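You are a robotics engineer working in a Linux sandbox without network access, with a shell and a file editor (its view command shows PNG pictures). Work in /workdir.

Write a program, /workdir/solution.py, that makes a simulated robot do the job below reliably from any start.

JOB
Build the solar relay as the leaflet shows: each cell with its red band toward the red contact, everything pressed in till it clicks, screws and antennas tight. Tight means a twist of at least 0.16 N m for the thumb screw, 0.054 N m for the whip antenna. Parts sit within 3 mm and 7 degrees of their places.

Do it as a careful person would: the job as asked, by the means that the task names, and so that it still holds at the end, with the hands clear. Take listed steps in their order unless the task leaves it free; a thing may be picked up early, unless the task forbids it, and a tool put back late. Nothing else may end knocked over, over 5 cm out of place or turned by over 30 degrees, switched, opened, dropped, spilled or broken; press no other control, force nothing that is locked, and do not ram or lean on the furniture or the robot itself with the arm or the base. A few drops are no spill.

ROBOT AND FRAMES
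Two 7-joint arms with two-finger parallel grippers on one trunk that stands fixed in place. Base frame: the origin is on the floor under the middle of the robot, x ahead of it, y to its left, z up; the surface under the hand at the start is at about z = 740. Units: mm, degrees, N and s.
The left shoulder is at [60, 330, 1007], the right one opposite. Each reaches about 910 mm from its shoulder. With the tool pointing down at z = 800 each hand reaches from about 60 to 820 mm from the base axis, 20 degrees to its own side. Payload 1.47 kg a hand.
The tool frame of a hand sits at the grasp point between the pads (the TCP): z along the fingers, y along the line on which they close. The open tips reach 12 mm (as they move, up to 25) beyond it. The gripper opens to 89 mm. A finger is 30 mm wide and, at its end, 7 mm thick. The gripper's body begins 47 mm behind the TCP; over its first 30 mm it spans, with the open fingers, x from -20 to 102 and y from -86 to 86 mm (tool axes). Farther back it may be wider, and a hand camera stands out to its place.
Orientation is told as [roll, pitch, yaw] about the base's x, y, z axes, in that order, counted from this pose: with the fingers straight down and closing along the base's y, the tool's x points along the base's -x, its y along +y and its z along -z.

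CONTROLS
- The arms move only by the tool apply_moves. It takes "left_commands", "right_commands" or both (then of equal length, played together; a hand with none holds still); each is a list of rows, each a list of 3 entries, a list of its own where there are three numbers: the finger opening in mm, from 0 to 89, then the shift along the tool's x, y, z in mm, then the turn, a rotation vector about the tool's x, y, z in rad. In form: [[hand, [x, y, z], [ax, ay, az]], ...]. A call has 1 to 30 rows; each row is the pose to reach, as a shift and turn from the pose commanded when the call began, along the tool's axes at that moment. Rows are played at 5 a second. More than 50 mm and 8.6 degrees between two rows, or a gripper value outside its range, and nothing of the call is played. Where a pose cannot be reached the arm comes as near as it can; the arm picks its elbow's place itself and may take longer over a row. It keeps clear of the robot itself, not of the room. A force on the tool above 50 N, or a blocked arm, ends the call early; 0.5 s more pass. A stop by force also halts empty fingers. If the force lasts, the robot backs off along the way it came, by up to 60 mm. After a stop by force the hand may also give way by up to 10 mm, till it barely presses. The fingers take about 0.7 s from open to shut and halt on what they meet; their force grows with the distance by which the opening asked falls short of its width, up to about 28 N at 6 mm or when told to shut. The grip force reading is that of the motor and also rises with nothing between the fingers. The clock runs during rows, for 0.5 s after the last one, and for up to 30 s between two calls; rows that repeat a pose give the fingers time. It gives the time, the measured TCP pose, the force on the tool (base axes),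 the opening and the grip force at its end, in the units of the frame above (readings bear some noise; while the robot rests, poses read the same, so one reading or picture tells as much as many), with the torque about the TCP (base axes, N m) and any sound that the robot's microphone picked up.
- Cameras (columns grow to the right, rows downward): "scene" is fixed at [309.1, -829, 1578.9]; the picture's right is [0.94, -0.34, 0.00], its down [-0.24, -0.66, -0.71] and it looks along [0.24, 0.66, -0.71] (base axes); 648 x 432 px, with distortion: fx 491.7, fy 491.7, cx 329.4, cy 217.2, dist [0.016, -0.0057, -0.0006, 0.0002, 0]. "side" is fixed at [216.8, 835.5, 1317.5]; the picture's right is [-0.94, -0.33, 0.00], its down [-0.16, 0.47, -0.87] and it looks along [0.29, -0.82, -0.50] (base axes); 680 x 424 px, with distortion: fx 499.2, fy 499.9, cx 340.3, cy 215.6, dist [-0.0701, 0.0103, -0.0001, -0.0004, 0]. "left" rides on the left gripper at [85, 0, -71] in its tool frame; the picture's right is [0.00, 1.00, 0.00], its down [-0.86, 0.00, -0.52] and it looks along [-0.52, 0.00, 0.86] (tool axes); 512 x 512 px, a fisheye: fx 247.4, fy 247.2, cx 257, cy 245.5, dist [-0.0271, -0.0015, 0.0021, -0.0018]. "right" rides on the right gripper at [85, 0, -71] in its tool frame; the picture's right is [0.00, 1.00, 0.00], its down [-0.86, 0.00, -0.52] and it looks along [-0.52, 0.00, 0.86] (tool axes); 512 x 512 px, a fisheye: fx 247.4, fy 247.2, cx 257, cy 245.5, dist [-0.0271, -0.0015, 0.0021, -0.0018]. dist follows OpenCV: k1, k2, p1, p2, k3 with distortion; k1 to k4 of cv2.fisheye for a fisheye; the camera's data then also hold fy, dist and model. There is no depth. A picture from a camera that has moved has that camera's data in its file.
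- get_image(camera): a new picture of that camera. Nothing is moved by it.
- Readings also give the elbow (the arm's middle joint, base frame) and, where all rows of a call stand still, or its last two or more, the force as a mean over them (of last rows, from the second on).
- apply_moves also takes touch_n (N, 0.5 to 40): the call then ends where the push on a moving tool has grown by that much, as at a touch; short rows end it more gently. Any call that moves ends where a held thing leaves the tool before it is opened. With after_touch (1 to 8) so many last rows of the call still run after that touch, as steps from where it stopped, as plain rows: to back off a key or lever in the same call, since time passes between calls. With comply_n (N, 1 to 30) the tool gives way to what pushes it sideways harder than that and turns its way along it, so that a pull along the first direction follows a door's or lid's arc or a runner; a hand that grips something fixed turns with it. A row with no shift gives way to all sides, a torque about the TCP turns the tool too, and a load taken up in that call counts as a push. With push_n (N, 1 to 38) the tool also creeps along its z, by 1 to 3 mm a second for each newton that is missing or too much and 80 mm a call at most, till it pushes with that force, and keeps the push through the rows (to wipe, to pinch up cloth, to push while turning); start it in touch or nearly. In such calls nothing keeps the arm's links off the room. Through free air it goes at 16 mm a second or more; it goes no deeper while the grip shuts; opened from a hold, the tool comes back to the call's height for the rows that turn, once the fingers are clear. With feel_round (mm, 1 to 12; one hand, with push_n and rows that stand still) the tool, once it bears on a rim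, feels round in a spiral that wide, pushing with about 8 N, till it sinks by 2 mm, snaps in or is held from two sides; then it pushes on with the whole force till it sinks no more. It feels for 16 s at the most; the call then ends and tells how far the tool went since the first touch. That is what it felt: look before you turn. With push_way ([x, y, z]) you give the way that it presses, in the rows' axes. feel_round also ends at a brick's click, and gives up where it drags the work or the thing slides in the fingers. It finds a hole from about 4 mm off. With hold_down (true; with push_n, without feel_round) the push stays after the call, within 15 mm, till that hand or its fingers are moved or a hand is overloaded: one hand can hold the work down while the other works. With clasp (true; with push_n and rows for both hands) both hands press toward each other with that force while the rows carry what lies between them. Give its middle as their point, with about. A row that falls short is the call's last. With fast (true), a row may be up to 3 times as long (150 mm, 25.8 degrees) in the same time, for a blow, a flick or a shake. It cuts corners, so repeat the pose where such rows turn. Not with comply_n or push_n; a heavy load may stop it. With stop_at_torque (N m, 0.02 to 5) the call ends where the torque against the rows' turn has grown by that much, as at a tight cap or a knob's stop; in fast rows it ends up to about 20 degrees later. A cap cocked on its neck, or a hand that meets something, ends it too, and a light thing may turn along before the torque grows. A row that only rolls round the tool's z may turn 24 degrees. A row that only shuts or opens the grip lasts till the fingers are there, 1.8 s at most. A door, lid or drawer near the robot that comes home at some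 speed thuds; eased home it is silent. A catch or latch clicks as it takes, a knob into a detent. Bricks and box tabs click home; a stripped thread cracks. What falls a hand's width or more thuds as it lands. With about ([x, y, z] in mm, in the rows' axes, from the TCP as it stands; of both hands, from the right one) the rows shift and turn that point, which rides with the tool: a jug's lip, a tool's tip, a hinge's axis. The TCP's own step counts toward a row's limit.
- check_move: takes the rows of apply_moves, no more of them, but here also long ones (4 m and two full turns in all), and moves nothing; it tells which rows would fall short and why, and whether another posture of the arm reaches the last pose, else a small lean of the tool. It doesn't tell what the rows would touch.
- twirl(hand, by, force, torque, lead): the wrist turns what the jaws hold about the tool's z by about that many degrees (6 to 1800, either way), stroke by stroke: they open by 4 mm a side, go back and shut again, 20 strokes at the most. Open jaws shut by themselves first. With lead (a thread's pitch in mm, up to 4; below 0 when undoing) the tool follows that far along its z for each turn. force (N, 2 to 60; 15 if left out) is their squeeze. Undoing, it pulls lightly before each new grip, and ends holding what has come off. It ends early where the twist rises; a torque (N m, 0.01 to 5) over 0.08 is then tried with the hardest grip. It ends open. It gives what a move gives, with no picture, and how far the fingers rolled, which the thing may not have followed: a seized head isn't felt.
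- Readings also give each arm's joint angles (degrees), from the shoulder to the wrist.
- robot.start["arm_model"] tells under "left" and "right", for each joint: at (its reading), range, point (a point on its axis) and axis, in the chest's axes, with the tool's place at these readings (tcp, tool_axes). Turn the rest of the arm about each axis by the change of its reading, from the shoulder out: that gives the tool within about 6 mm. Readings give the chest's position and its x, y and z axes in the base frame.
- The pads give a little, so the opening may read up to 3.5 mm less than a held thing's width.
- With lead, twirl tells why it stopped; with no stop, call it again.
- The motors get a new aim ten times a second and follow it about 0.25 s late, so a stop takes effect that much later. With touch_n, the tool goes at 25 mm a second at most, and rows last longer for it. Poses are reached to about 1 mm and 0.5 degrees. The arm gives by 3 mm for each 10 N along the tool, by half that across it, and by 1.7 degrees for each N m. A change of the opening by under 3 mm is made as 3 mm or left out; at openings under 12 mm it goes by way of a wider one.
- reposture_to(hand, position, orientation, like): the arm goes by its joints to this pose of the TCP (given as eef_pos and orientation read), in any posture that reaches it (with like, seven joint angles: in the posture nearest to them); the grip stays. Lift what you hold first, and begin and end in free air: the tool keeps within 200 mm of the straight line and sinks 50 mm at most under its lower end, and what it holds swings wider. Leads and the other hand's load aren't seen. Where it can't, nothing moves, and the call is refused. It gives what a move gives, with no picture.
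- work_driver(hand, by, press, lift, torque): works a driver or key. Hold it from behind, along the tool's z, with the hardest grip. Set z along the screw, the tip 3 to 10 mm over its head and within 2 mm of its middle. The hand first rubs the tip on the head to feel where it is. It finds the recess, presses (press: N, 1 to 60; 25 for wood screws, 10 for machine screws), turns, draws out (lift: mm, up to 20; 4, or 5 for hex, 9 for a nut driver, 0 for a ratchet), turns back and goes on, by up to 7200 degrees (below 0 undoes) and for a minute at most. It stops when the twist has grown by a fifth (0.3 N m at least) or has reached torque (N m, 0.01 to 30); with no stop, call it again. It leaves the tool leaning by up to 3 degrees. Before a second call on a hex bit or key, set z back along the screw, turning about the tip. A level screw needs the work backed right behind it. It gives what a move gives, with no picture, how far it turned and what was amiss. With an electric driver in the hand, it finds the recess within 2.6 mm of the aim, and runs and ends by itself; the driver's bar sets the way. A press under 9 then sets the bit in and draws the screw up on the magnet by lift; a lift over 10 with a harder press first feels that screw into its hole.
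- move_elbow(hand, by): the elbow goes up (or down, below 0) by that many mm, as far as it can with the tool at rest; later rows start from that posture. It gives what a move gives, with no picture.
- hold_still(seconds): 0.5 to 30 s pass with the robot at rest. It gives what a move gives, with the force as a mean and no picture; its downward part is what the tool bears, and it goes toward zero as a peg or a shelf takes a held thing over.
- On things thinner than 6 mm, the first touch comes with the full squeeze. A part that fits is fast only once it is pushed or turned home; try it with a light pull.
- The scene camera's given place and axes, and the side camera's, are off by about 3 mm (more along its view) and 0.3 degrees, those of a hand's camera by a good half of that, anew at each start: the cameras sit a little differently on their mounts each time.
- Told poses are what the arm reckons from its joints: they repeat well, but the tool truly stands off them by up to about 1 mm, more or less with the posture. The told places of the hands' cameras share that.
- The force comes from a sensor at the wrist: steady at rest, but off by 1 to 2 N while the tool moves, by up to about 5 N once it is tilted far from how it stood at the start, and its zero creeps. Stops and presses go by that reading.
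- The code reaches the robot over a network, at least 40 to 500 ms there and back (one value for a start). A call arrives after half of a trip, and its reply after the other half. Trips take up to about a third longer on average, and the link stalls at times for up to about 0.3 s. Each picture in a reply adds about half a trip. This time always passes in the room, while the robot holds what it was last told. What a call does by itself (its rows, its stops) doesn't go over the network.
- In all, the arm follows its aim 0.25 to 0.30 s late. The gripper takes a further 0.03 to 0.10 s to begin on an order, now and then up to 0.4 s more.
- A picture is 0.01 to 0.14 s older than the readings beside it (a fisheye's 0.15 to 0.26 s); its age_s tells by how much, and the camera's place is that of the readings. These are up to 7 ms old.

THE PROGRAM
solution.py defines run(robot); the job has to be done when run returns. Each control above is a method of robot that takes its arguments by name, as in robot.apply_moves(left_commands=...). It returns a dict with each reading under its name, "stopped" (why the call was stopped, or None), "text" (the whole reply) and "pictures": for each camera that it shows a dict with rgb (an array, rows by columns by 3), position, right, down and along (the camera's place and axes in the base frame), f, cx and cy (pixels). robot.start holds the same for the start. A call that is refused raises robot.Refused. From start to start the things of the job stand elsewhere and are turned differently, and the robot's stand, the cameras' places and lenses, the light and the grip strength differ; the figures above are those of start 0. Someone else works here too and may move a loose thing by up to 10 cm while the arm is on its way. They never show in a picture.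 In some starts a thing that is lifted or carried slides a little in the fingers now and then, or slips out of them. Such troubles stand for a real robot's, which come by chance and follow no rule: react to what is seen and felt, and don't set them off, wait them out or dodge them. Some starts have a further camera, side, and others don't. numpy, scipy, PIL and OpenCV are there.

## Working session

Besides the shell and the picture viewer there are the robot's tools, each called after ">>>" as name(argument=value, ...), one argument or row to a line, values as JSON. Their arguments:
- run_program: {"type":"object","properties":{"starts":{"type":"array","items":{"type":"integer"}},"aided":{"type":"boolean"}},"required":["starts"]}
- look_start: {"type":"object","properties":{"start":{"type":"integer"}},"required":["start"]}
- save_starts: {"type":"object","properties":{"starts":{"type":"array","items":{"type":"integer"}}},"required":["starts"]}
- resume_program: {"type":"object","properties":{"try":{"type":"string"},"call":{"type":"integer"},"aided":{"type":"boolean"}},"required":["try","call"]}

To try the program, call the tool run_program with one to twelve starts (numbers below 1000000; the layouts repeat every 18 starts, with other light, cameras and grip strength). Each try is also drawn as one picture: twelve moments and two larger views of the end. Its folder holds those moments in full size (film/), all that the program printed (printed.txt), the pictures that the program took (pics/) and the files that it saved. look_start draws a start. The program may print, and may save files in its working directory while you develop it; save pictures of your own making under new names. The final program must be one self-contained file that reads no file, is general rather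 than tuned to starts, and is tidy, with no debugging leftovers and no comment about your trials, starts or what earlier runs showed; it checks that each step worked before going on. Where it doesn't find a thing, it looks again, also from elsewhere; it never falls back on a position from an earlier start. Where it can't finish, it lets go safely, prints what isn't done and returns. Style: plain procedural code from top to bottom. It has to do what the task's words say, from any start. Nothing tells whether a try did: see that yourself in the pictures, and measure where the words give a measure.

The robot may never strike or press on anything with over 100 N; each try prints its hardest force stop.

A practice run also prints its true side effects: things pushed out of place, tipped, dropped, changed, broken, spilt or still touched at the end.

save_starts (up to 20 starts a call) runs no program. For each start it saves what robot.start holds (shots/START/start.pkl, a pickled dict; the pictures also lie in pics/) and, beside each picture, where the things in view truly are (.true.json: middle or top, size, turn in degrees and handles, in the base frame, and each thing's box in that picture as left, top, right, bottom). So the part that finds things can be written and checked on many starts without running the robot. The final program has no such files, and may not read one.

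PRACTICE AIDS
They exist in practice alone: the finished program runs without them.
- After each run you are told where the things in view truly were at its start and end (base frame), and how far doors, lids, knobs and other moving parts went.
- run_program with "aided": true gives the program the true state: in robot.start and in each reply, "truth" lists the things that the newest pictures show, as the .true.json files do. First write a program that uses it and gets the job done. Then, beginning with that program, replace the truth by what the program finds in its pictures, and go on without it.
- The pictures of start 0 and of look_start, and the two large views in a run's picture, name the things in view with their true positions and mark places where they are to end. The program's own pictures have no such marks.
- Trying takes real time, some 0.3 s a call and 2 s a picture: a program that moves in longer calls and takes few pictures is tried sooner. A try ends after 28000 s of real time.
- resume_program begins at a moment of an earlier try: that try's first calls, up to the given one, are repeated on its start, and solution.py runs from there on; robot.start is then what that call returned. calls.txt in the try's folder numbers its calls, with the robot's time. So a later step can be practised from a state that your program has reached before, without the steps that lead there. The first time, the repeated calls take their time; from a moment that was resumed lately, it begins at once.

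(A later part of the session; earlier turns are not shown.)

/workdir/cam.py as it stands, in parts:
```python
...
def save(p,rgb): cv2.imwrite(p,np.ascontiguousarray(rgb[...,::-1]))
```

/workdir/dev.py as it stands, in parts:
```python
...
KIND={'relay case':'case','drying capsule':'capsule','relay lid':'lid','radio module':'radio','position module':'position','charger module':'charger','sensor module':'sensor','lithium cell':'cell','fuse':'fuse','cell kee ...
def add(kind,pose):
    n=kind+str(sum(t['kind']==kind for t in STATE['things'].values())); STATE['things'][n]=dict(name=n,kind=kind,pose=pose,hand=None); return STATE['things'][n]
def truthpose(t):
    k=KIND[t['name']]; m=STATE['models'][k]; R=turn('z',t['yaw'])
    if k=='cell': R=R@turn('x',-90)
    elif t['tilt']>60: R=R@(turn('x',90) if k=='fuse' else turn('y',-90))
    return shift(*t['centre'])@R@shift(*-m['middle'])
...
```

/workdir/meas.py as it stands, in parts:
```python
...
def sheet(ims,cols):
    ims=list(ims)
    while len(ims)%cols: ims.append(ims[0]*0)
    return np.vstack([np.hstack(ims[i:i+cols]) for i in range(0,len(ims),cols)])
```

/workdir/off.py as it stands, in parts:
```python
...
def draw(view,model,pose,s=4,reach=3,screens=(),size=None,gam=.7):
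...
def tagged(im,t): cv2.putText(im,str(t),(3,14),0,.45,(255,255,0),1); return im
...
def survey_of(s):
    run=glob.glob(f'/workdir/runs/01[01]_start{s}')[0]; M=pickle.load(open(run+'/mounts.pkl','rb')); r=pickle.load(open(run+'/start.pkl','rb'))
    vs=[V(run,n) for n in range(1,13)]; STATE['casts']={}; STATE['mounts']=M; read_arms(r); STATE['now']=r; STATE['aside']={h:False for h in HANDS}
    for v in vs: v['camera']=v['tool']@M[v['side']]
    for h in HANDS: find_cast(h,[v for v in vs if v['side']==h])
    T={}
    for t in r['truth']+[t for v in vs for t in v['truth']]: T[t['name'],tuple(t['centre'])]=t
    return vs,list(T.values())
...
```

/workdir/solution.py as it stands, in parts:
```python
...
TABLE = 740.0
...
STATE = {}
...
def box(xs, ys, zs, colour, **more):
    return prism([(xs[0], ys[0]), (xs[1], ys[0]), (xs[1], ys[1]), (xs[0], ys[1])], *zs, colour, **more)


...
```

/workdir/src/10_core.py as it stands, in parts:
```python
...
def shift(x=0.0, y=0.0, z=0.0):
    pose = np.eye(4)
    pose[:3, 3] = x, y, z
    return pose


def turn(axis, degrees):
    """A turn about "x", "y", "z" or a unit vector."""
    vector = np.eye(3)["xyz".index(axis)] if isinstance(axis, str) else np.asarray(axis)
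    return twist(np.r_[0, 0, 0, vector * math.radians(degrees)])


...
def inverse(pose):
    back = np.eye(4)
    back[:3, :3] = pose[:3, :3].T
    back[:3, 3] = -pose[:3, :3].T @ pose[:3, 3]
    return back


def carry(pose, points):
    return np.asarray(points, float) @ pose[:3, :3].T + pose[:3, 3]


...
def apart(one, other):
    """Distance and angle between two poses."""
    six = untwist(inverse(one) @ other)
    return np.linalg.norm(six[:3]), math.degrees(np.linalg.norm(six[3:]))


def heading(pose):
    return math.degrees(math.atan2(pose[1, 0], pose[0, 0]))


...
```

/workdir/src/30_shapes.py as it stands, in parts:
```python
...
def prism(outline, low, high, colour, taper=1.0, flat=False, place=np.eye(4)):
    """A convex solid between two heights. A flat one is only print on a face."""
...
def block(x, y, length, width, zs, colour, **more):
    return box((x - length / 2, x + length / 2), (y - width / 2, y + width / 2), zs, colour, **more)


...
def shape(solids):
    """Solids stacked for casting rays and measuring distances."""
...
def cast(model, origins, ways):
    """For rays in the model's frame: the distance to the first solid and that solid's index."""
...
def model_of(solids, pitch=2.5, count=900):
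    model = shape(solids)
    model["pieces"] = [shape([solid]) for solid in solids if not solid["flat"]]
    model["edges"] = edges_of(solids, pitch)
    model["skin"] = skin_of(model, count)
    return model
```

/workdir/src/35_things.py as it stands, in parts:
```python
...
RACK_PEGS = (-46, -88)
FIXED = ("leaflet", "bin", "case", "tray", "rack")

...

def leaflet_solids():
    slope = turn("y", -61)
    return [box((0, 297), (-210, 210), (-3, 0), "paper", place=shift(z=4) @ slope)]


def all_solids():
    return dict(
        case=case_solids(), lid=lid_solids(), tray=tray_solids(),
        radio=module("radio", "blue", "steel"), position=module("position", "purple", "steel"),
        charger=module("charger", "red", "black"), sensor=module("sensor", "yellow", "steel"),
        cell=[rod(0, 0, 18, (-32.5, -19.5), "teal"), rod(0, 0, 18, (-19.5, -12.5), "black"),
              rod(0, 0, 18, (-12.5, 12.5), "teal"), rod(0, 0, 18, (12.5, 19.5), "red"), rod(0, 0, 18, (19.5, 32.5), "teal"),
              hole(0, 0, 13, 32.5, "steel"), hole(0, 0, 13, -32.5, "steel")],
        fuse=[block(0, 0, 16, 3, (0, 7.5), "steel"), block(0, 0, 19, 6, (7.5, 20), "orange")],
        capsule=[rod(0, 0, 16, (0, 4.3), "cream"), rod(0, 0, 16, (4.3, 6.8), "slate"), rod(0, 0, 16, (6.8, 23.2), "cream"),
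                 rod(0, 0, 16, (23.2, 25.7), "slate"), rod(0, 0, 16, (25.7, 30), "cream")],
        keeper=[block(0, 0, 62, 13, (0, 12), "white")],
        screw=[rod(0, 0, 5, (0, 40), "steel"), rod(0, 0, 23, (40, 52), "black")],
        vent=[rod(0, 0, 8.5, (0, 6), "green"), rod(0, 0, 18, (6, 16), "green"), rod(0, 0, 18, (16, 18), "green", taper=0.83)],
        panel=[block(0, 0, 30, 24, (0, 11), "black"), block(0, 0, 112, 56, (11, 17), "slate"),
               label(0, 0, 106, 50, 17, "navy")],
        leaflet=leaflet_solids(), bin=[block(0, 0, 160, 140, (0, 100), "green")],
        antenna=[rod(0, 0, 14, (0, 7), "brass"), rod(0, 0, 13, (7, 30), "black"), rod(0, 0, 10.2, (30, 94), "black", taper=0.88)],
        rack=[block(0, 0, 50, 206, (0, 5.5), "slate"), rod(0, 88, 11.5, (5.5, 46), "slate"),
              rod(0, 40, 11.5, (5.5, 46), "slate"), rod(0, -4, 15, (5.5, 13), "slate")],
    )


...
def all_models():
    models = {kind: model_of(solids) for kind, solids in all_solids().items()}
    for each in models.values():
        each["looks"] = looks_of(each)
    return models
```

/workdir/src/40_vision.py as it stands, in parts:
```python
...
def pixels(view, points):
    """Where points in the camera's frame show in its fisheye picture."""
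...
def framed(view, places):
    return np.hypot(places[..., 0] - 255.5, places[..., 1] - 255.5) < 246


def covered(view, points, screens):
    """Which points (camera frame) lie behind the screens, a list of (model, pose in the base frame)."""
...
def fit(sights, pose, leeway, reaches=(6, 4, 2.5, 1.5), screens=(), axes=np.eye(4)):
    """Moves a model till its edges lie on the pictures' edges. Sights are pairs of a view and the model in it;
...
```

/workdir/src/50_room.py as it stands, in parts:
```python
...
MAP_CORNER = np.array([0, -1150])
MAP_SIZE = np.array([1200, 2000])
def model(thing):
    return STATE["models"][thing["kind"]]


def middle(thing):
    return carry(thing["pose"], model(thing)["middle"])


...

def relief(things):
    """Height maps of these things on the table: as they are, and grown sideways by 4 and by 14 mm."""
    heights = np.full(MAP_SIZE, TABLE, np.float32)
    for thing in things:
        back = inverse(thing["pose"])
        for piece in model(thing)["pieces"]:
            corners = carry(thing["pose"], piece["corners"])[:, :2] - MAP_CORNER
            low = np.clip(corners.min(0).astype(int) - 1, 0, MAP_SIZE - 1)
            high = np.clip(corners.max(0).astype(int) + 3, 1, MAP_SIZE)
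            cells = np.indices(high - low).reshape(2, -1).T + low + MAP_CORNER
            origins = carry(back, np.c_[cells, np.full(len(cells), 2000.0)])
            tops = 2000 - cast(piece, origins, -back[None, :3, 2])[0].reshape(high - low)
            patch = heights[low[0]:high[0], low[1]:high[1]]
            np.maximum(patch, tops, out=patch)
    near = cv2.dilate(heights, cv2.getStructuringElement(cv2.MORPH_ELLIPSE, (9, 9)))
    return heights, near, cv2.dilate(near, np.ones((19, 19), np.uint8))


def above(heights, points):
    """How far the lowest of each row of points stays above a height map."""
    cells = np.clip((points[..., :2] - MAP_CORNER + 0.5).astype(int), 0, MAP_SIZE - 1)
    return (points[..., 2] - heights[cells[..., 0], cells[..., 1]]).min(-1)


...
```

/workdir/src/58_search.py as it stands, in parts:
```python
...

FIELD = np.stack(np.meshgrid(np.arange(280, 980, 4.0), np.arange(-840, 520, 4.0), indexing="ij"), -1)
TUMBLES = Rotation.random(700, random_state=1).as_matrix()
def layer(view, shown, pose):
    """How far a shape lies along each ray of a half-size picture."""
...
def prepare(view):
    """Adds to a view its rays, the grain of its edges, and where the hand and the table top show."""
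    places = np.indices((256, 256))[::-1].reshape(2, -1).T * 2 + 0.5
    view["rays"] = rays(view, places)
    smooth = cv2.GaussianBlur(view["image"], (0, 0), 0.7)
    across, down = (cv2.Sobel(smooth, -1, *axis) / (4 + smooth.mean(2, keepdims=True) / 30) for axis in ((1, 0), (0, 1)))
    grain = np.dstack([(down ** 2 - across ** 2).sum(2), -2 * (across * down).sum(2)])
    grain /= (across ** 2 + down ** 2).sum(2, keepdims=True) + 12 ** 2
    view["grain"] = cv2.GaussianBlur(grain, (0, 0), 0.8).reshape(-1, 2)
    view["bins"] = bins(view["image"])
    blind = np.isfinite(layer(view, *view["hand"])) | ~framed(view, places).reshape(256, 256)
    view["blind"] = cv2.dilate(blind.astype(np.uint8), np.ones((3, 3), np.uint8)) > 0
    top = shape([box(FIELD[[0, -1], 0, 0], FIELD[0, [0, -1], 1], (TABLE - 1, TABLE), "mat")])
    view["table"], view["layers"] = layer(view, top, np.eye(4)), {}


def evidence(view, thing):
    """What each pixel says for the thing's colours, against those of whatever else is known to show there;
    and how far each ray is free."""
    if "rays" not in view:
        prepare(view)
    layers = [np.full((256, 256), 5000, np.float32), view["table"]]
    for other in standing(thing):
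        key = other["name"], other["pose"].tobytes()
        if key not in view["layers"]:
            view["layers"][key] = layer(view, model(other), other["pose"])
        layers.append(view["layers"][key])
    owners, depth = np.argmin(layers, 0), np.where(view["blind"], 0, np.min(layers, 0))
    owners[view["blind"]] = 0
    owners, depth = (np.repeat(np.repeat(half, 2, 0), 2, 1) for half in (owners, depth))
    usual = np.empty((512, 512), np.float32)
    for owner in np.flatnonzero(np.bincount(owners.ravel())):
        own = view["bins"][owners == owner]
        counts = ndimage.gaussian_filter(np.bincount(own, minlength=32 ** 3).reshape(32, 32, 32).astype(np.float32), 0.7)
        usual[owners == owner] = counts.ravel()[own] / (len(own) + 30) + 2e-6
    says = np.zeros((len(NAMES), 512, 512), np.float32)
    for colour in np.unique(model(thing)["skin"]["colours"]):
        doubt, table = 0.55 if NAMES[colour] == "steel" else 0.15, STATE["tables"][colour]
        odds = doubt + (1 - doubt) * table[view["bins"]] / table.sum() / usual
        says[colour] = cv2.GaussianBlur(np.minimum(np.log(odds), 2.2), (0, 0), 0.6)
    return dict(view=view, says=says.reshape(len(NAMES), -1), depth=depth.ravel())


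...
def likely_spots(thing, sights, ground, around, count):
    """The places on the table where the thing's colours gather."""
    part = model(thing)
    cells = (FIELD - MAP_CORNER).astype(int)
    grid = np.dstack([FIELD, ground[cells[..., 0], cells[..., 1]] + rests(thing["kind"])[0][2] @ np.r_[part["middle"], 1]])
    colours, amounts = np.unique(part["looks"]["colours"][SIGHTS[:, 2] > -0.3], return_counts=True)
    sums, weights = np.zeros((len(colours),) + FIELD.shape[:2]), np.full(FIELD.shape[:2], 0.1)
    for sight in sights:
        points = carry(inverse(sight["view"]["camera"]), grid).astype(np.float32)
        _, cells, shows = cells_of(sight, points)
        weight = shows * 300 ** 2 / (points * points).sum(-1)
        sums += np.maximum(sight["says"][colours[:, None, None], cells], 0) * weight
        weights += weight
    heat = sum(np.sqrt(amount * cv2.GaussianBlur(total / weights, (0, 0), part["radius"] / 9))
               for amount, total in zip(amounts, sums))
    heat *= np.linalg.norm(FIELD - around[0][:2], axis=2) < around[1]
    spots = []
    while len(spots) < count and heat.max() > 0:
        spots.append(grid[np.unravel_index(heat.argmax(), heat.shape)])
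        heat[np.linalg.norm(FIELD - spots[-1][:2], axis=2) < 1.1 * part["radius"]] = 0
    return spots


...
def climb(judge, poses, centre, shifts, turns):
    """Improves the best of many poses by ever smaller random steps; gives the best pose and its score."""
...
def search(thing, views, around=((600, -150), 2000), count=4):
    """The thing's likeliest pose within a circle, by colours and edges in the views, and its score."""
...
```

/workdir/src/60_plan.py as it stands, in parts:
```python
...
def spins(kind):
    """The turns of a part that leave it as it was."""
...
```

View /workdir/v/a.png

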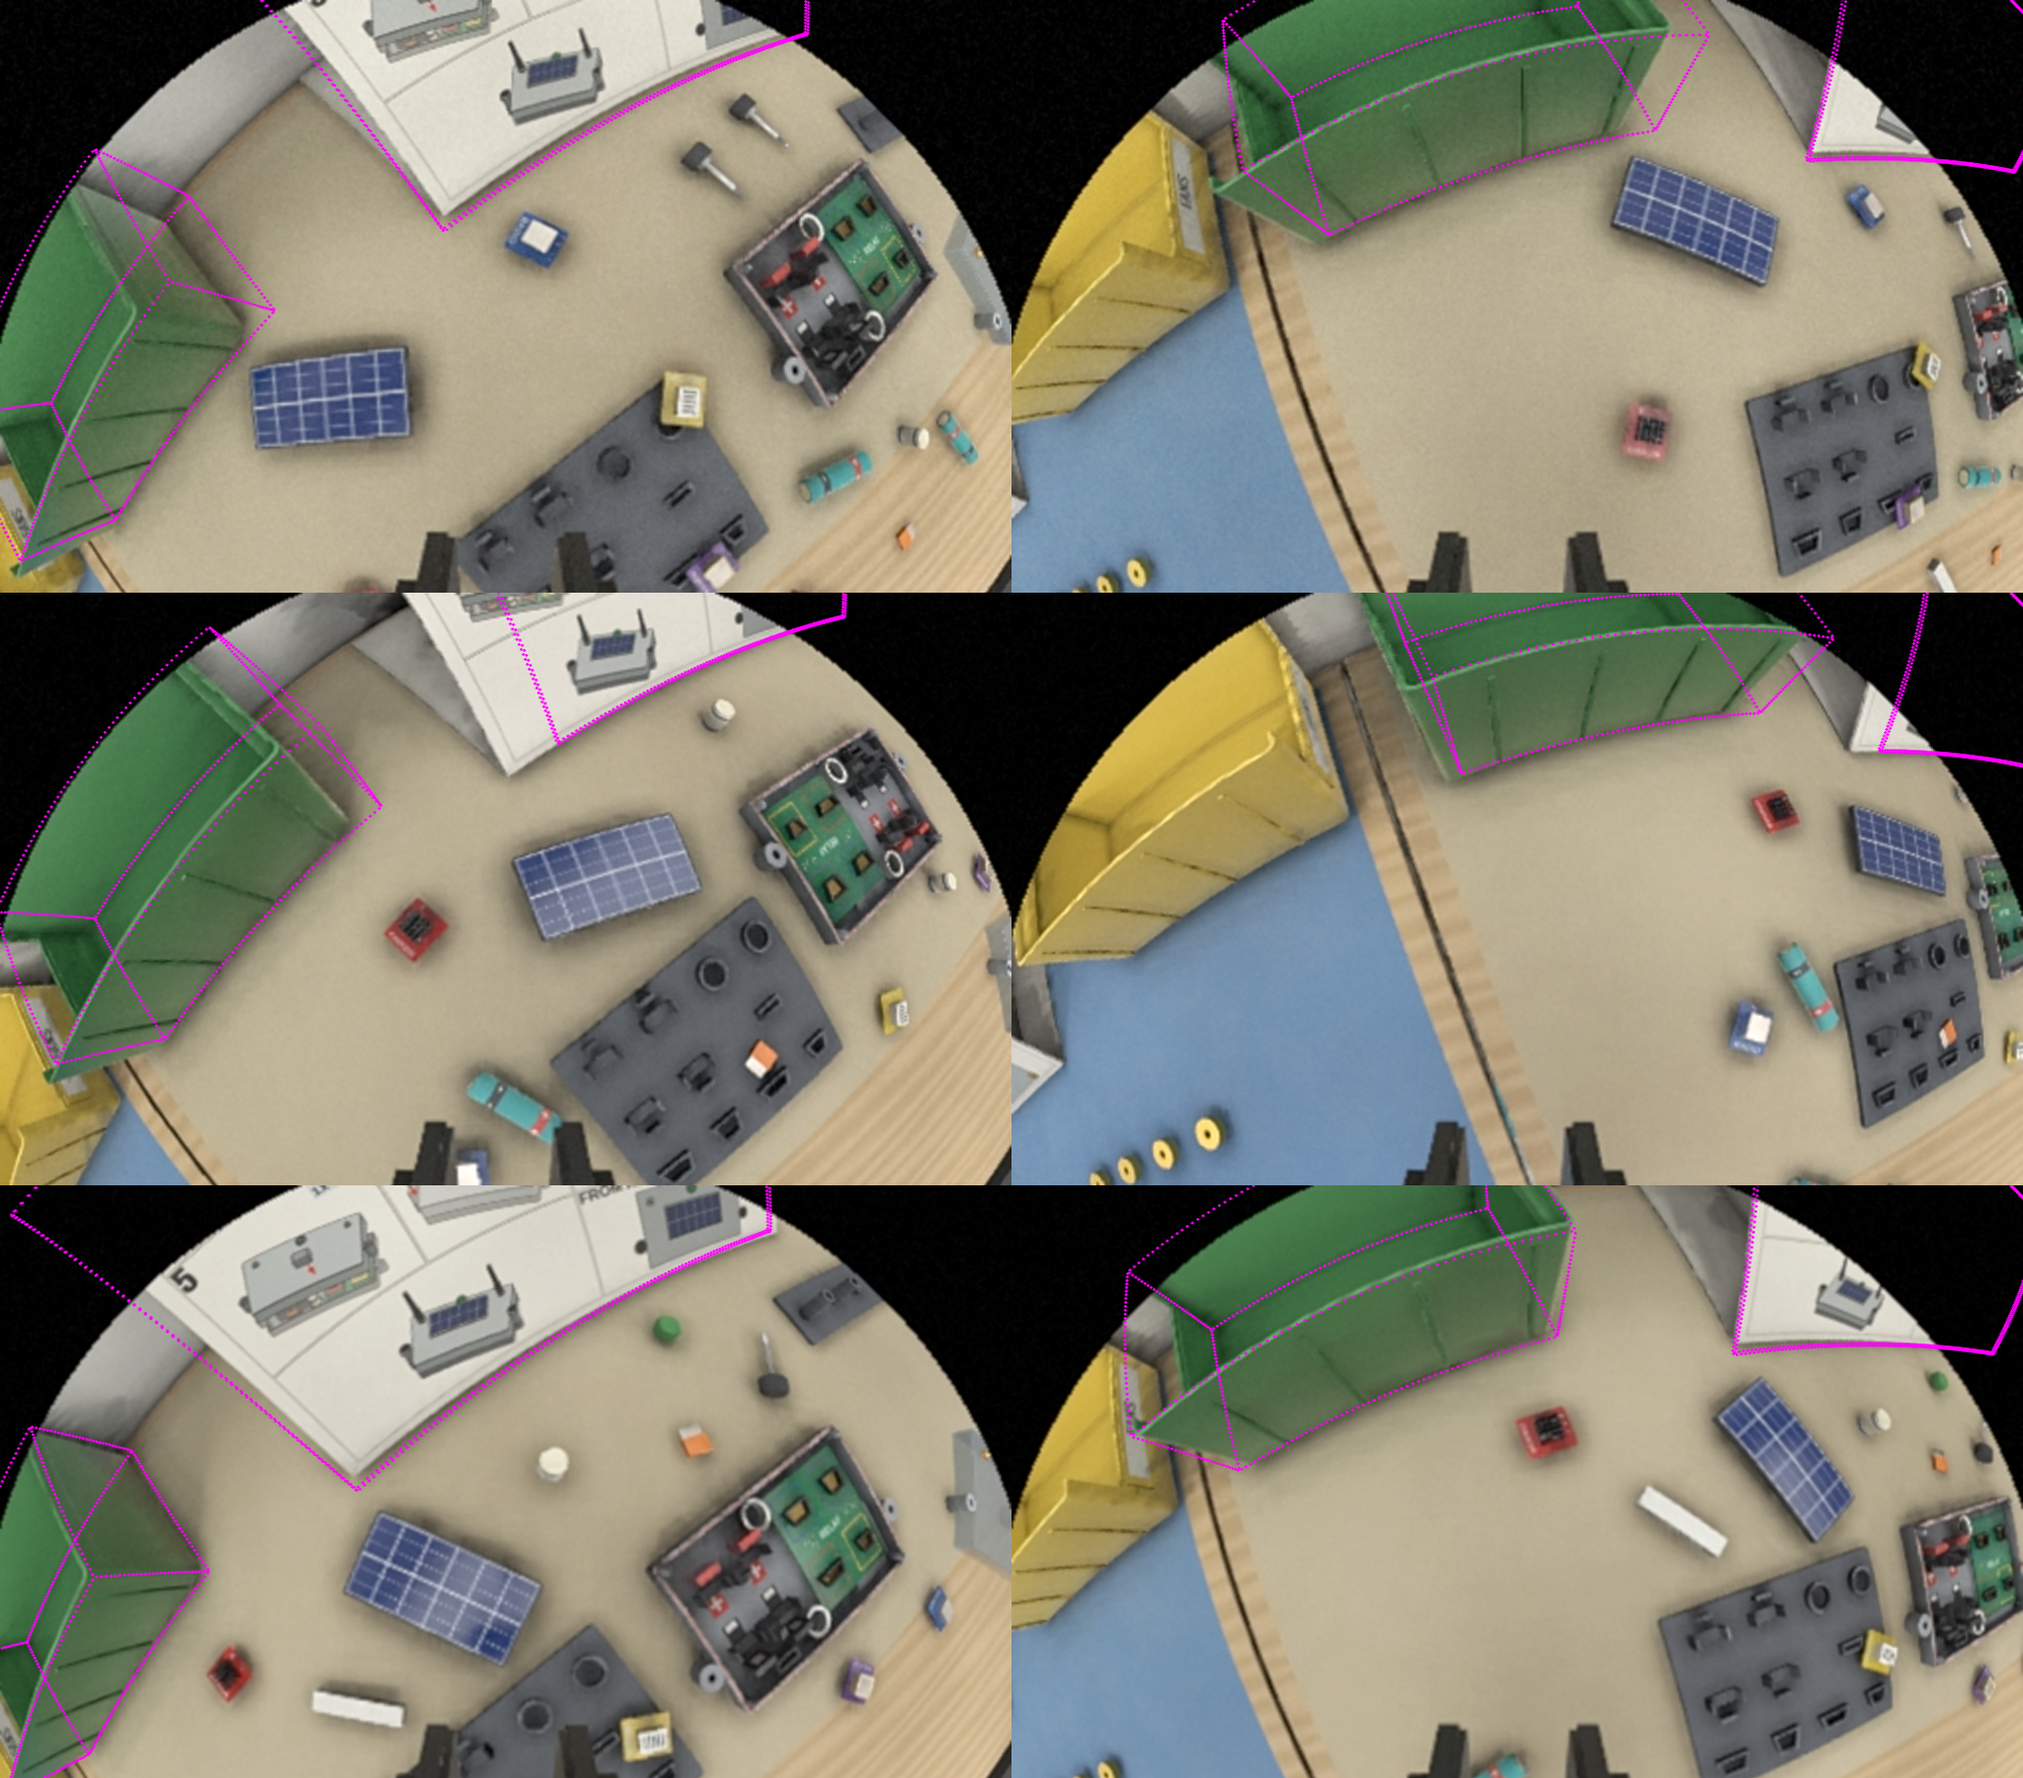

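```bash
cd /workdir && export OMP_NUM_THREADS=1 OPENBLAS_NUM_THREADS=1 && python - <<'E'
import re
p='src/35_things.py'; s=open(p).read()
s=s.replace('''def leaflet_solids():
    slope = turn("y", -61)
    return [box((0, 297), (-210, 210), (-3, 0), "paper", place=shift(z=4) @ slope)]
''','''def bench_solids():
    """What stands at the back of the bench, from the middle of its top: the leaflet on its stand, and the bin."""
    return [box((0, 297), (-210, 210), (-3, 0), "paper", place=shift(200, 0, 4) @ turn("y", -61)),
            prism([(208, 0), (395, 0), (345, 250)], -207, 207, "grey", place=turn("x", 90)),
            box((240, 388), (335, 575), (0, 125), "green")]


def room_solids():
    """The wall behind the bench, and the bin and the leaflet of the next one."""
    return [box((400, 440), (-800, 900), (0, 700), "grey"), box((240, 388), (625, 880), (0, 125), "yellow"),
            box((200, 395), (900, 1000), (0, 270), "paper")]
''')
s=s.replace('''        leaflet=leaflet_solids(), bin=[block(0, 0, 160, 140, (0, 100), "green")],
''','''        bench=bench_solids(), room=room_solids(), top=[block(0, 0, 800, 1200, (-2, 0), "mat")],
''')
s=s.replace('FIXED = ("leaflet", "bin", "case", "tray", "rack")','FIXED = ("case", "tray", "rack")')
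s=s.replace('''    models = {kind: model_of(solids) for kind, solids in all_solids().items()}''','''    models = {kind: model_of(solids, 10 if kind in ("bench", "room", "top") else 2.5) for kind, solids in all_solids().items()}''')
open(p,'w').write(s)

p='src/50_room.py'; s=open(p).read()
a=s.index('def relief'); b=s.index('def above')
s=s[:a]+'''@functools.lru_cache(200)
def footprint(kind, numbers):
    """For each solid of a thing at a pose: where its patch of the height map begins, and the heights."""
    pose, patches = np.reshape(numbers, (4, 4)), []
    for piece in STATE["models"][kind]["pieces"]:
        corners = carry(pose, piece["corners"])[:, :2] - MAP_CORNER
        low = np.clip(corners.min(0).astype(int) - 1, 0, MAP_SIZE - 1)
        high = np.clip(corners.max(0).astype(int) + 3, low + 1, MAP_SIZE)
        cells = np.indices(high - low).reshape(2, -1).T + low + MAP_CORNER
        origins = carry(inverse(pose), np.c_[cells, np.full(len(cells), 2000.0)])
        patches.append((low, 2000 - cast(piece, origins, -pose[None, 2, :3])[0].reshape(high - low)))
    return patches


def relief(things):
    """Height maps of these things on the table: as they are, and grown sideways by 4 and by 14 mm."""
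    heights = np.full(MAP_SIZE, TABLE, np.float32)
    for thing in things:
        for (x, y), tops in footprint(thing["kind"], tuple(thing["pose"].flat)):
            patch = heights[x:x + tops.shape[0], y:y + tops.shape[1]]
            np.maximum(patch, tops, out=patch)
    near = cv2.dilate(heights, cv2.getStructuringElement(cv2.MORPH_ELLIPSE, (9, 9)))
    return heights, near, cv2.dilate(near, np.ones((19, 19), np.uint8))


'''+s[b:]
open(p,'w').write(s)

p='src/58_search.py'; s=open(p).read()
s=s.replace('''    top = shape([box(FIELD[[0, -1], 0, 0], FIELD[0, [0, -1], 1], (TABLE - 1, TABLE), "mat")])
    view["table"], view["layers"] = layer(view, top, np.eye(4)), {}
''','''    view["layers"] = {}
''')
s=s.replace('layers = [np.full((256, 256), 5000, np.float32), view["table"]]','layers = [np.full((256, 256), 5000, np.float32)]')
s=s.replace('''    heat *= np.linalg.norm(FIELD - around[0][:2], axis=2) < around[1]
''','''    heat *= np.linalg.norm(FIELD - around[0][:2], axis=2) < around[1]
    heat *= (np.abs(carry(inverse(STATE["things"]["top0"]["pose"]), grid)) < (390, 590, 95)).all(2)
''')
s=s.replace('np.arange(280, 980, 4.0), np.arange(-840, 520, 4.0)','np.arange(200, 1000, 4.0), np.arange(-920, 560, 4.0)')
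s+='''

def find_bench(views):
    bench = add("bench", None)
    sights = [evidence(view, bench) for view in views]
    poses = np.array([shift(x, y, TABLE) for x in range(540, 670, 15) for y in range(-400, 50, 10)])
    pose, _ = climb(functools.partial(rate, bench, sights), poses, np.zeros(3), np.array([8, 8, 0]), np.array([0, 0, 0.01]))
    bench["pose"], _ = fit([(view, model(bench)) for view in views], pose, [8, 8, 0.01, 0.01, 0.01, 0.3])
    add("room", bench["pose"])
    add("top", bench["pose"])
'''
open(p,'w').write(s)
E
cat > t3.py <<'E'
from off import *
np.set_printoptions(suppress=True,linewidth=200,precision=2)
ORDER='case tray rack lid panel keeper keeper cell cell radio position charger sensor fuse vent screw screw capsule capsule'.split()
def error(th,T):
    c=[t for t in T if KIND[t['name']]==th['kind']]
    if not c: return f"{th['pose'][:3,3].round(1)} {heading(th['pose']):.1f} z{th['pose'][:3,2].round(2)}",False
    t=min(c,key=lambda t:np.linalg.norm(middle(th)-t['centre'])); d=middle(th)-t['centre']; P=truthpose(t)
    a=min(apart(th['pose']@s,P)[1] for s in list(spins(th['kind']))+[turn('z',180)]*(th['kind']=='lid'))
    return f"d {d.round(1)} ang {a:.0f} tilt {t['tilt']} at {t['centre']}", np.linalg.norm(d)>3 or a>10
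def nearest_view(vs,th): return min(vs,key=lambda v:np.linalg.norm(v['camera'][:3,3]-middle(th))+1000*covered(v,carry(inverse(v['camera']),[middle(th)]),[v['hand']])[0]+1000*(not framed(v,pixels(v,carry(inverse(v['camera']),middle(th))))))
if __name__=='__main__':
  for s in map(int,sys.argv[2:]):
    vs,T=survey_of(s); STATE['things']={}; t0=time.time(); ims=[]; find_bench(vs); B=STATE['things']['bench0']['pose']; line=[f'{B[:2,3].round()} {heading(B):.1f}']
    for k in ORDER:
        th=add(k,None); t=time.time(); th['pose'],sc=search(th,vs)
        if th['pose'] is None: print(s,k,'NONE'); continue
        if k=='rack':
            for y in RACK_PEGS: add('antenna',th['pose']@shift(0,y,5.5))
        e,bad=error(th,T); line.append(f'{k[:3]} {sc:.2f}')
        if bad or sys.argv[1]=='v' or k in sys.argv[1].split(','): print(s,k,round(sc,2),e,round(time.time()-t,1),'BAD' if bad else '')
        ims.append(tagged(draw(nearest_view(vs,th),model(th),th['pose'],size=220),k))
    print(s,round(time.time()-t0),' '.join(line),flush=True); save(f'v/s{s}.png',sheet(ims,7))
    pickle.dump(STATE['things'],open(f'v/world{s}.pkl','wb'))
E
(python t3.py rack 0 1 2 3 4 5 6 7 > v/o1.txt 2>&1 & python t3.py rack 8 9 10 11 12 13 14 16 > v/o2.txt 2>&1; wait); cat v/o1.txt v/o2.txt
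```

```text
0 rack 1.54 [ 715.6 -356.6  740.1] 0.1 z[ 0.01 -0.    1.  ] 2.4 
0 capsule 0.33 d [255.  204.8  -3.4] ang 67 tilt 0 at [726.0, -4.0, 755.0] 1.4 BAD
0 capsule 0.28 d [-170.4 -668.3    2. ] ang 40 tilt 0 at [370.0, 59.0, 755.0] 1.6 BAD
0 44 [ 599. -114.] -1.4 cas 1.55 tra 0.92 rac 1.54 lid 0.80 pan 1.69 kee 1.63 kee 1.60 cel 1.03 cel 0.92 rad 1.52 pos 1.40 cha 1.20 sen 1.41 fus 1.26 ven 1.25 scr 1.04 scr 1.00 cap 0.33 cap 0.28
1 rack 1.42 [ 717.  -475.3  740.4] 2.8 z[ 0.01 -0.    1.  ] 2.0 
1 keeper 0.7 d [ 147.3 -703.8    7.7] ang 23 tilt 0 at [631.0, -89.0, 746.0] 0.9 BAD
1 keeper 0.67 d [-276.4 -672.5    3.5] ang 139 tilt 0 at [631.0, -89.0, 746.0] 0.9 BAD
1 screw 0.87 d [-2.4  0.3  5.2] ang 16 tilt 90 at [617.0, -625.0, 751.0] 1.4 BAD
1 capsule 0.46 d [ -74.5 -589.4   -0.8] ang 71 tilt 0 at [668.0, -179.0, 755.0] 1.1 BAD
1 capsule 0.41 d [  -4.9 -590.4   -4.2] ang 83 tilt 0 at [668.0, -179.0, 755.0] 1.2 BAD
1 39 [ 589. -201.] 0.4 cas 1.68 tra 0.97 rac 1.42 lid 0.73 pan 1.62 kee 0.70 kee 0.67 cel 0.94 cel 0.90 rad 1.42 pos 1.30 cha 1.38 sen 1.37 fus 1.27 ven 1.44 scr 1.05 scr 0.87 cap 0.46 cap 0.41
2 rack 1.45 [ 718.5 -576.7  739.1] 0.2 z[ 0. -0.  1.] 2.3 
2 keeper 1.72 d [-0.4  0.4  0.4] ang 180 tilt 0 at [402.0, 32.0, 746.0] 2.1 BAD
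2 vent 0.92 d [402.1 624.5   0.1] ang 180 tilt 0 at [548.0, -550.0, 749.0] 1.0 BAD
2 screw 0.71 d [-10.2  -3.9  16.5] ang 74 tilt 90 at [867.0, -601.0, 751.0] 1.7 BAD
2 screw 0.71 d [ 0.4  0.1 -0.3] ang 24 tilt 68 at [747.0, -499.0, 751.0] 1.5 BAD
2 capsule 0.6 d [225.2 246.3   0.2] ang 49 tilt 0 at [753.0, -187.0, 755.0] 1.2 BAD
2 43 [ 598. -239.] 0.1 cas 1.45 tra 0.89 rac 1.45 lid 0.77 pan 1.57 kee 1.75 kee 1.72 cel 1.09 cel 1.04 rad 1.27 pos 1.17 cha 1.29 sen 1.27 fus 1.50 ven 0.92 scr 0.71 scr 0.71 cap 1.00 cap 0.60
3 rack 1.32 [ 723.6 -385.3  738.8] 1.4 z[-0.  0.  1.] 2.2 
3 cell 1.07 d [-0.2 -0.  -0.7] ang 180 tilt 128 at [599.0, 261.0, 749.0] 2.2 BAD
3 screw 0.73 d [ 4.5  7.3 16.6] ang 59 tilt 90 at [609.0, -112.0, 751.0] 1.9 BAD
3 capsule 0.56 d [-453.  -474.7   -0.2] ang 55 tilt 0 at [653.0, -59.0, 755.0] 1.1 BAD
3 capsule 0.54 d [-278.4 -707.6    0.3] ang 21 tilt 0 at [653.0, -59.0, 755.0] 1.0 BAD
3 42 [ 590. -190.] -1.6 cas 1.53 tra 0.93 rac 1.32 lid 0.59 pan 1.59 kee 1.67 kee 1.52 cel 1.07 cel 1.08 rad 1.16 pos 1.43 cha 1.12 sen 1.00 fus 1.32 ven 1.20 scr 1.12 scr 0.73 cap 0.56 cap 0.54
4 rack 1.51 [ 691.5 -465.9  740.6] -2.4 z[0. 0. 1.] 2.4 
4 keeper 1.68 d [-0.6 -0.   1.6] ang 180 tilt 0 at [600.0, 222.0, 746.0] 2.1 BAD
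4 vent 1.35 d [ 1.6 -2.1  3.5] ang 20 tilt 0 at [889.0, -557.0, 749.0] 1.5 BAD
4 screw 0.5 d [-12.7  -7.2  14.8] ang 90 tilt 90 at [712.0, -321.0, 751.0] 1.4 BAD
4 capsule 0.54 d [-148.8 -744.6    1.1] ang 20 tilt 0 at [404.0, -24.0, 755.0] 1.0 BAD
4 capsule 0.54 d [-166.7 -744.5    1. ] ang 36 tilt 0 at [404.0, -24.0, 755.0] 1.1 BAD
4 44 [ 600. -179.] 0.1 cas 1.67 tra 0.95 rac 1.51 lid 0.67 pan 1.41 kee 1.68 kee 1.68 cel 0.97 cel 0.98 rad 1.27 pos 1.01 cha 1.23 sen 1.41 fus 1.22 ven 1.35 scr 1.03 scr 0.50 cap 0.54 cap 0.54
5 rack 1.27 [ 717.6 -427.7  737.9] -0.1 z[ 0.   -0.01  1.  ] 2.3 
5 screw 0.9 d [ 1.  -0.2  3.6] ang 4 tilt 90 at [679.0, -133.0, 751.0] 1.4 BAD
5 capsule 0.49 d [-183.2 -655.7    1.3] ang 60 tilt 0 at [461.0, -111.0, 755.0] 0.9 BAD
5 capsule 0.48 d [-224.  -658.9   -0.1] ang 6 tilt 0 at [461.0, -111.0, 755.0] 1.0 BAD
5 42 [ 591. -173.] 0.5 cas 1.43 tra 1.03 rac 1.27 lid 0.61 pan 1.49 kee 1.65 kee 1.58 cel 1.04 cel 0.97 rad 1.30 pos 1.17 cha 1.23 sen 1.05 fus 1.34 ven 1.34 scr 1.12 scr 0.90 cap 0.49 cap 0.48
6 rack 1.51 [ 690.6 -436.3  740.5] -2.0 z[ 0. -0.  1.] 1.9 
6 capsule 0.5 d [ -94.5 -587.1    0.5] ang 23 tilt 0 at [468.0, -180.0, 755.0] 1.3 BAD
6 capsule 0.5 d [-240.8 -596.8   -7. ] ang 90 tilt 0 at [468.0, -180.0, 755.0] 1.2 BAD
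6 42 [ 606. -193.] 0.1 cas 1.53 tra 0.86 rac 1.51 lid 0.73 pan 1.60 kee 1.62 kee 1.43 cel 1.05 cel 1.03 rad 1.31 pos 1.35 cha 1.27 sen 1.35 fus 1.24 ven 1.34 scr 1.03 scr 1.00 cap 0.50 cap 0.50
7 rack 1.42 [ 716.9 -427.1  739.7] -0.0 z[0.01 0.   1.  ] 2.1 
7 screw 0.7 d [233.7 412.2   0.8] ang 166 tilt 90 at [747.0, -268.0, 751.0] 1.3 BAD
7 capsule 0.39 d [249.5  99.2  -3.8] ang 80 tilt 0 at [683.0, 58.0, 755.0] 1.2 BAD
7 43 [ 597. -126.] -0.5 cas 1.50 tra 0.94 rac 1.42 lid 0.65 pan 1.63 kee 1.64 kee 1.61 cel 1.03 cel 1.01 rad 1.46 pos 1.30 cha 1.37 sen 1.37 fus 1.24 ven 1.41 scr 1.03 scr 0.70 cap 1.00 cap 0.39
8 rack 1.61 [ 715.8 -528.4  740.1] -0.0 z[ 0.01 -0.    1.  ] 2.2 
8 keeper 1.62 d [-1.1 -0.7  0.9] ang 180 tilt 0 at [592.0, 28.0, 746.0] 1.9 BAD
8 keeper 1.56 d [ 0.4 -0.8  0.4] ang 180 tilt 0 at [511.0, 184.0, 746.0] 1.9 BAD
8 radio 1.07 d [-0.5 -1.2 -0.5] ang 35 tilt 36 at [496.0, -183.0, 752.0] 1.6 BAD
8 42 [ 596. -265.] -0.3 cas 1.48 tra 0.99 rac 1.61 lid 0.81 pan 1.48 kee 1.62 kee 1.56 cel 1.05 cel 1.03 rad 1.07 pos 1.07 cha 1.26 sen 1.30 fus 1.38 ven 1.36 scr 1.06 scr 1.06 cap 1.14 cap 1.17
9 rack 1.5 [ 663.  -467.9  740.2] -0.8 z[0. 0. 1.] 1.9 
9 keeper 1.6 d [-1.   0.   1.5] ang 180 tilt 0 at [545.0, -51.0, 746.0] 1.9 BAD
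9 position 1.06 d [ 0.3  1.1 -0.5] ang 179 tilt 0 at [780.0, 151.0, 749.0] 1.5 BAD
9 screw 1.04 d [-1.3  0.4  3.3] ang 7 tilt 90 at [724.0, -577.0, 751.0] 1.6 BAD
9 screw 0.67 d [-14.9  -5.5  16.3] ang 90 tilt 90 at [730.0, -272.0, 751.0] 1.2 BAD
9 capsule 0.5 d [321.9 217.6  -0.7] ang 48 tilt 0 at [650.0, -61.0, 755.0] 0.8 BAD
9 capsule 0.42 d [ 265.  -184.2    2.2] ang 44 tilt 0 at [706.0, -198.0, 755.0] 0.9 BAD
9 41 [ 602. -164.] -0.1 cas 1.56 tra 1.03 rac 1.50 lid 0.71 pan 1.46 kee 1.60 kee 1.57 cel 1.10 cel 0.98 rad 1.30 pos 1.06 cha 1.31 sen 1.25 fus 1.38 ven 1.33 scr 1.04 scr 0.67 cap 0.50 cap 0.42
10 rack 1.49 [ 726.4 -520.6  738.8] -9.8 z[ 0.01 -0.01  1.  ] 2.5 
10 keeper 1.68 d [ 0.5 -0.1 -0. ] ang 180 tilt 0 at [522.0, 157.0, 746.0] 2.0 BAD
10 screw 0.67 d [ 4.4  7.4 17.3] ang 64 tilt 90 at [660.0, -189.0, 751.0] 1.7 BAD
10 capsule 0.44 d [326.2 204.   -7. ] ang 90 tilt 0 at [557.0, -163.0, 755.0] 1.4 BAD
10 42 [ 593. -258.] -0.3 cas 1.55 tra 0.94 rac 1.49 lid 0.72 pan 1.54 kee 1.68 kee 1.65 cel 0.92 cel 0.87 rad 1.41 pos 1.25 cha 1.09 sen 1.10 fus 1.16 ven 1.15 scr 1.06 scr 0.67 cap 0.44 cap 1.04
11 rack 1.39 [ 746.8 -374.9  741.1] -0.1 z[0.01 0.   1.  ] 1.8 
11 keeper 1.67 d [0.3 0.5 1.7] ang 180 tilt 0 at [674.0, 394.0, 746.0] 1.2 BAD
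11 capsule 0.59 d [  77.5 -681.6   -3.8] ang 87 tilt 0 at [702.0, -39.0, 755.0] 1.1 BAD
11 capsule 0.59 d [-329.1 -679.9    1.4] ang 17 tilt 0 at [702.0, -39.0, 755.0] 1.1 BAD
11 39 [ 590. -140.] -1.0 cas 1.48 tra 0.96 rac 1.39 lid 0.73 pan 1.58 kee 1.61 kee 1.67 cel 1.19 cel 1.05 rad 1.38 pos 1.26 cha 1.17 sen 1.28 fus 1.35 ven 1.37 scr 1.11 scr 1.11 cap 0.59 cap 0.59
12 rack 1.5 [ 680.4 -380.5  740.5] 15.2 z[-0.  0.  1.] 2.3 
12 vent 1.41 d [ 1.5 -0.5  0.4] ang 35 tilt 0 at [760.0, -365.0, 749.0] 1.1 BAD
12 capsule 0.24 d [ 264.  -413.6    3.9] ang 42 tilt 0 at [725.0, -250.0, 755.0] 0.8 BAD
12 capsule 0.5 d [268.8 -77.6   1. ] ang 47 tilt 0 at [725.0, -250.0, 755.0] 0.9 BAD
12 40 [ 600. -113.] 1.3 cas 1.55 tra 0.95 rac 1.50 lid 0.66 pan 1.24 kee 1.60 kee 1.63 cel 0.89 cel 0.84 rad 1.29 pos 0.91 cha 1.06 sen 1.17 fus 1.05 ven 1.41 scr 1.16 scr 1.13 cap 0.24 cap 0.50
13 rack 1.55 [ 626.7 -490.3  739.9] 28.9 z[0. 0. 1.] 2.7 
13 keeper 1.67 d [0.4 0.4 0.3] ang 180 tilt 0 at [340.0, -16.0, 746.0] 2.1 BAD
13 radio 1.09 d [-0.2 -0.1 -0.5] ang 30 tilt 31 at [600.0, -10.0, 752.0] 1.7 BAD
13 screw 0.64 d [-16.8  -6.2  16.8] ang 87 tilt 90 at [806.0, -456.0, 751.0] 1.6 BAD
13 capsule 0.88 d [ 0.8 -5.6  2.9] ang 26 tilt 0 at [704.0, -320.0, 755.0] 1.4 BAD
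13 45 [ 596. -146.] 0.1 cas 1.41 tra 0.89 rac 1.55 lid 0.76 pan 1.51 kee 1.67 kee 1.54 cel 0.99 cel 0.97 rad 1.09 pos 1.43 cha 1.31 sen 1.29 fus 1.14 ven 1.37 scr 1.11 scr 0.64 cap 0.98 cap 0.88
14 rack 1.38 [ 714.5 -383.4  739.1] -6.1 z[-0.  0.  1.] 2.6 
14 cell 1.06 d [-0.5 -0.1  1.3] ang 10 tilt 12 at [602.0, -18.0, 754.0] 2.2 BAD
14 screw 0.64 d [-28.4   1.8  16.1] ang 120 tilt 90 at [667.0, -96.0, 751.0] 1.4 BAD
14 capsule 0.35 d [238.7 342.3  -6.9] ang 90 tilt 0 at [696.0, -186.0, 755.0] 1.1 BAD
14 capsule 0.36 d [275.2 347.3   0.5] ang 59 tilt 0 at [696.0, -186.0, 755.0] 1.0 BAD
14 43 [ 597. -163.] -0.4 cas 1.58 tra 0.85 rac 1.38 lid 0.83 pan 1.57 kee 1.74 kee 1.65 cel 1.06 cel 0.89 rad 1.24 pos 1.02 cha 1.16 sen 1.24 fus 1.15 ven 1.27 scr 1.07 scr 0.64 cap 0.35 cap 0.36
16 rack 1.4 [ 741.9 -417.8  739.9] 8.5 z[0.   0.01 1.  ] 2.8 
16 keeper 1.55 d [ 1.1 -1.1  0.1] ang 180 tilt 0 at [793.0, 174.0, 746.0] 2.2 BAD
16 charger 1.03 d [ 1.9 -2.8 -0.9] ang 91 tilt 0 at [382.0, 55.0, 750.0] 1.6 BAD
16 screw 0.62 d [ 3.7 -0.2 15.9] ang 53 tilt 90 at [390.0, -219.0, 751.0] 1.4 BAD
16 capsule 0.99 d [ 0.4 -0.8 -0.3] ang 90 tilt 90 at [480.0, 145.0, 748.0] 1.3 BAD
16 capsule 0.39 d [ 466.7 -383.2   -2. ] ang 75 tilt 0 at [457.0, 46.0, 755.0] 1.2 BAD
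16 46 [ 598. -115.] -0.2 cas 1.69 tra 0.99 rac 1.40 lid 0.52 pan 1.41 kee 1.62 kee 1.55 cel 1.09 cel 0.98 rad 1.30 pos 1.04 cha 1.03 sen 1.36 fus 1.13 ven 1.29 scr 1.08 scr 0.62 cap 0.99 cap 0.39
```

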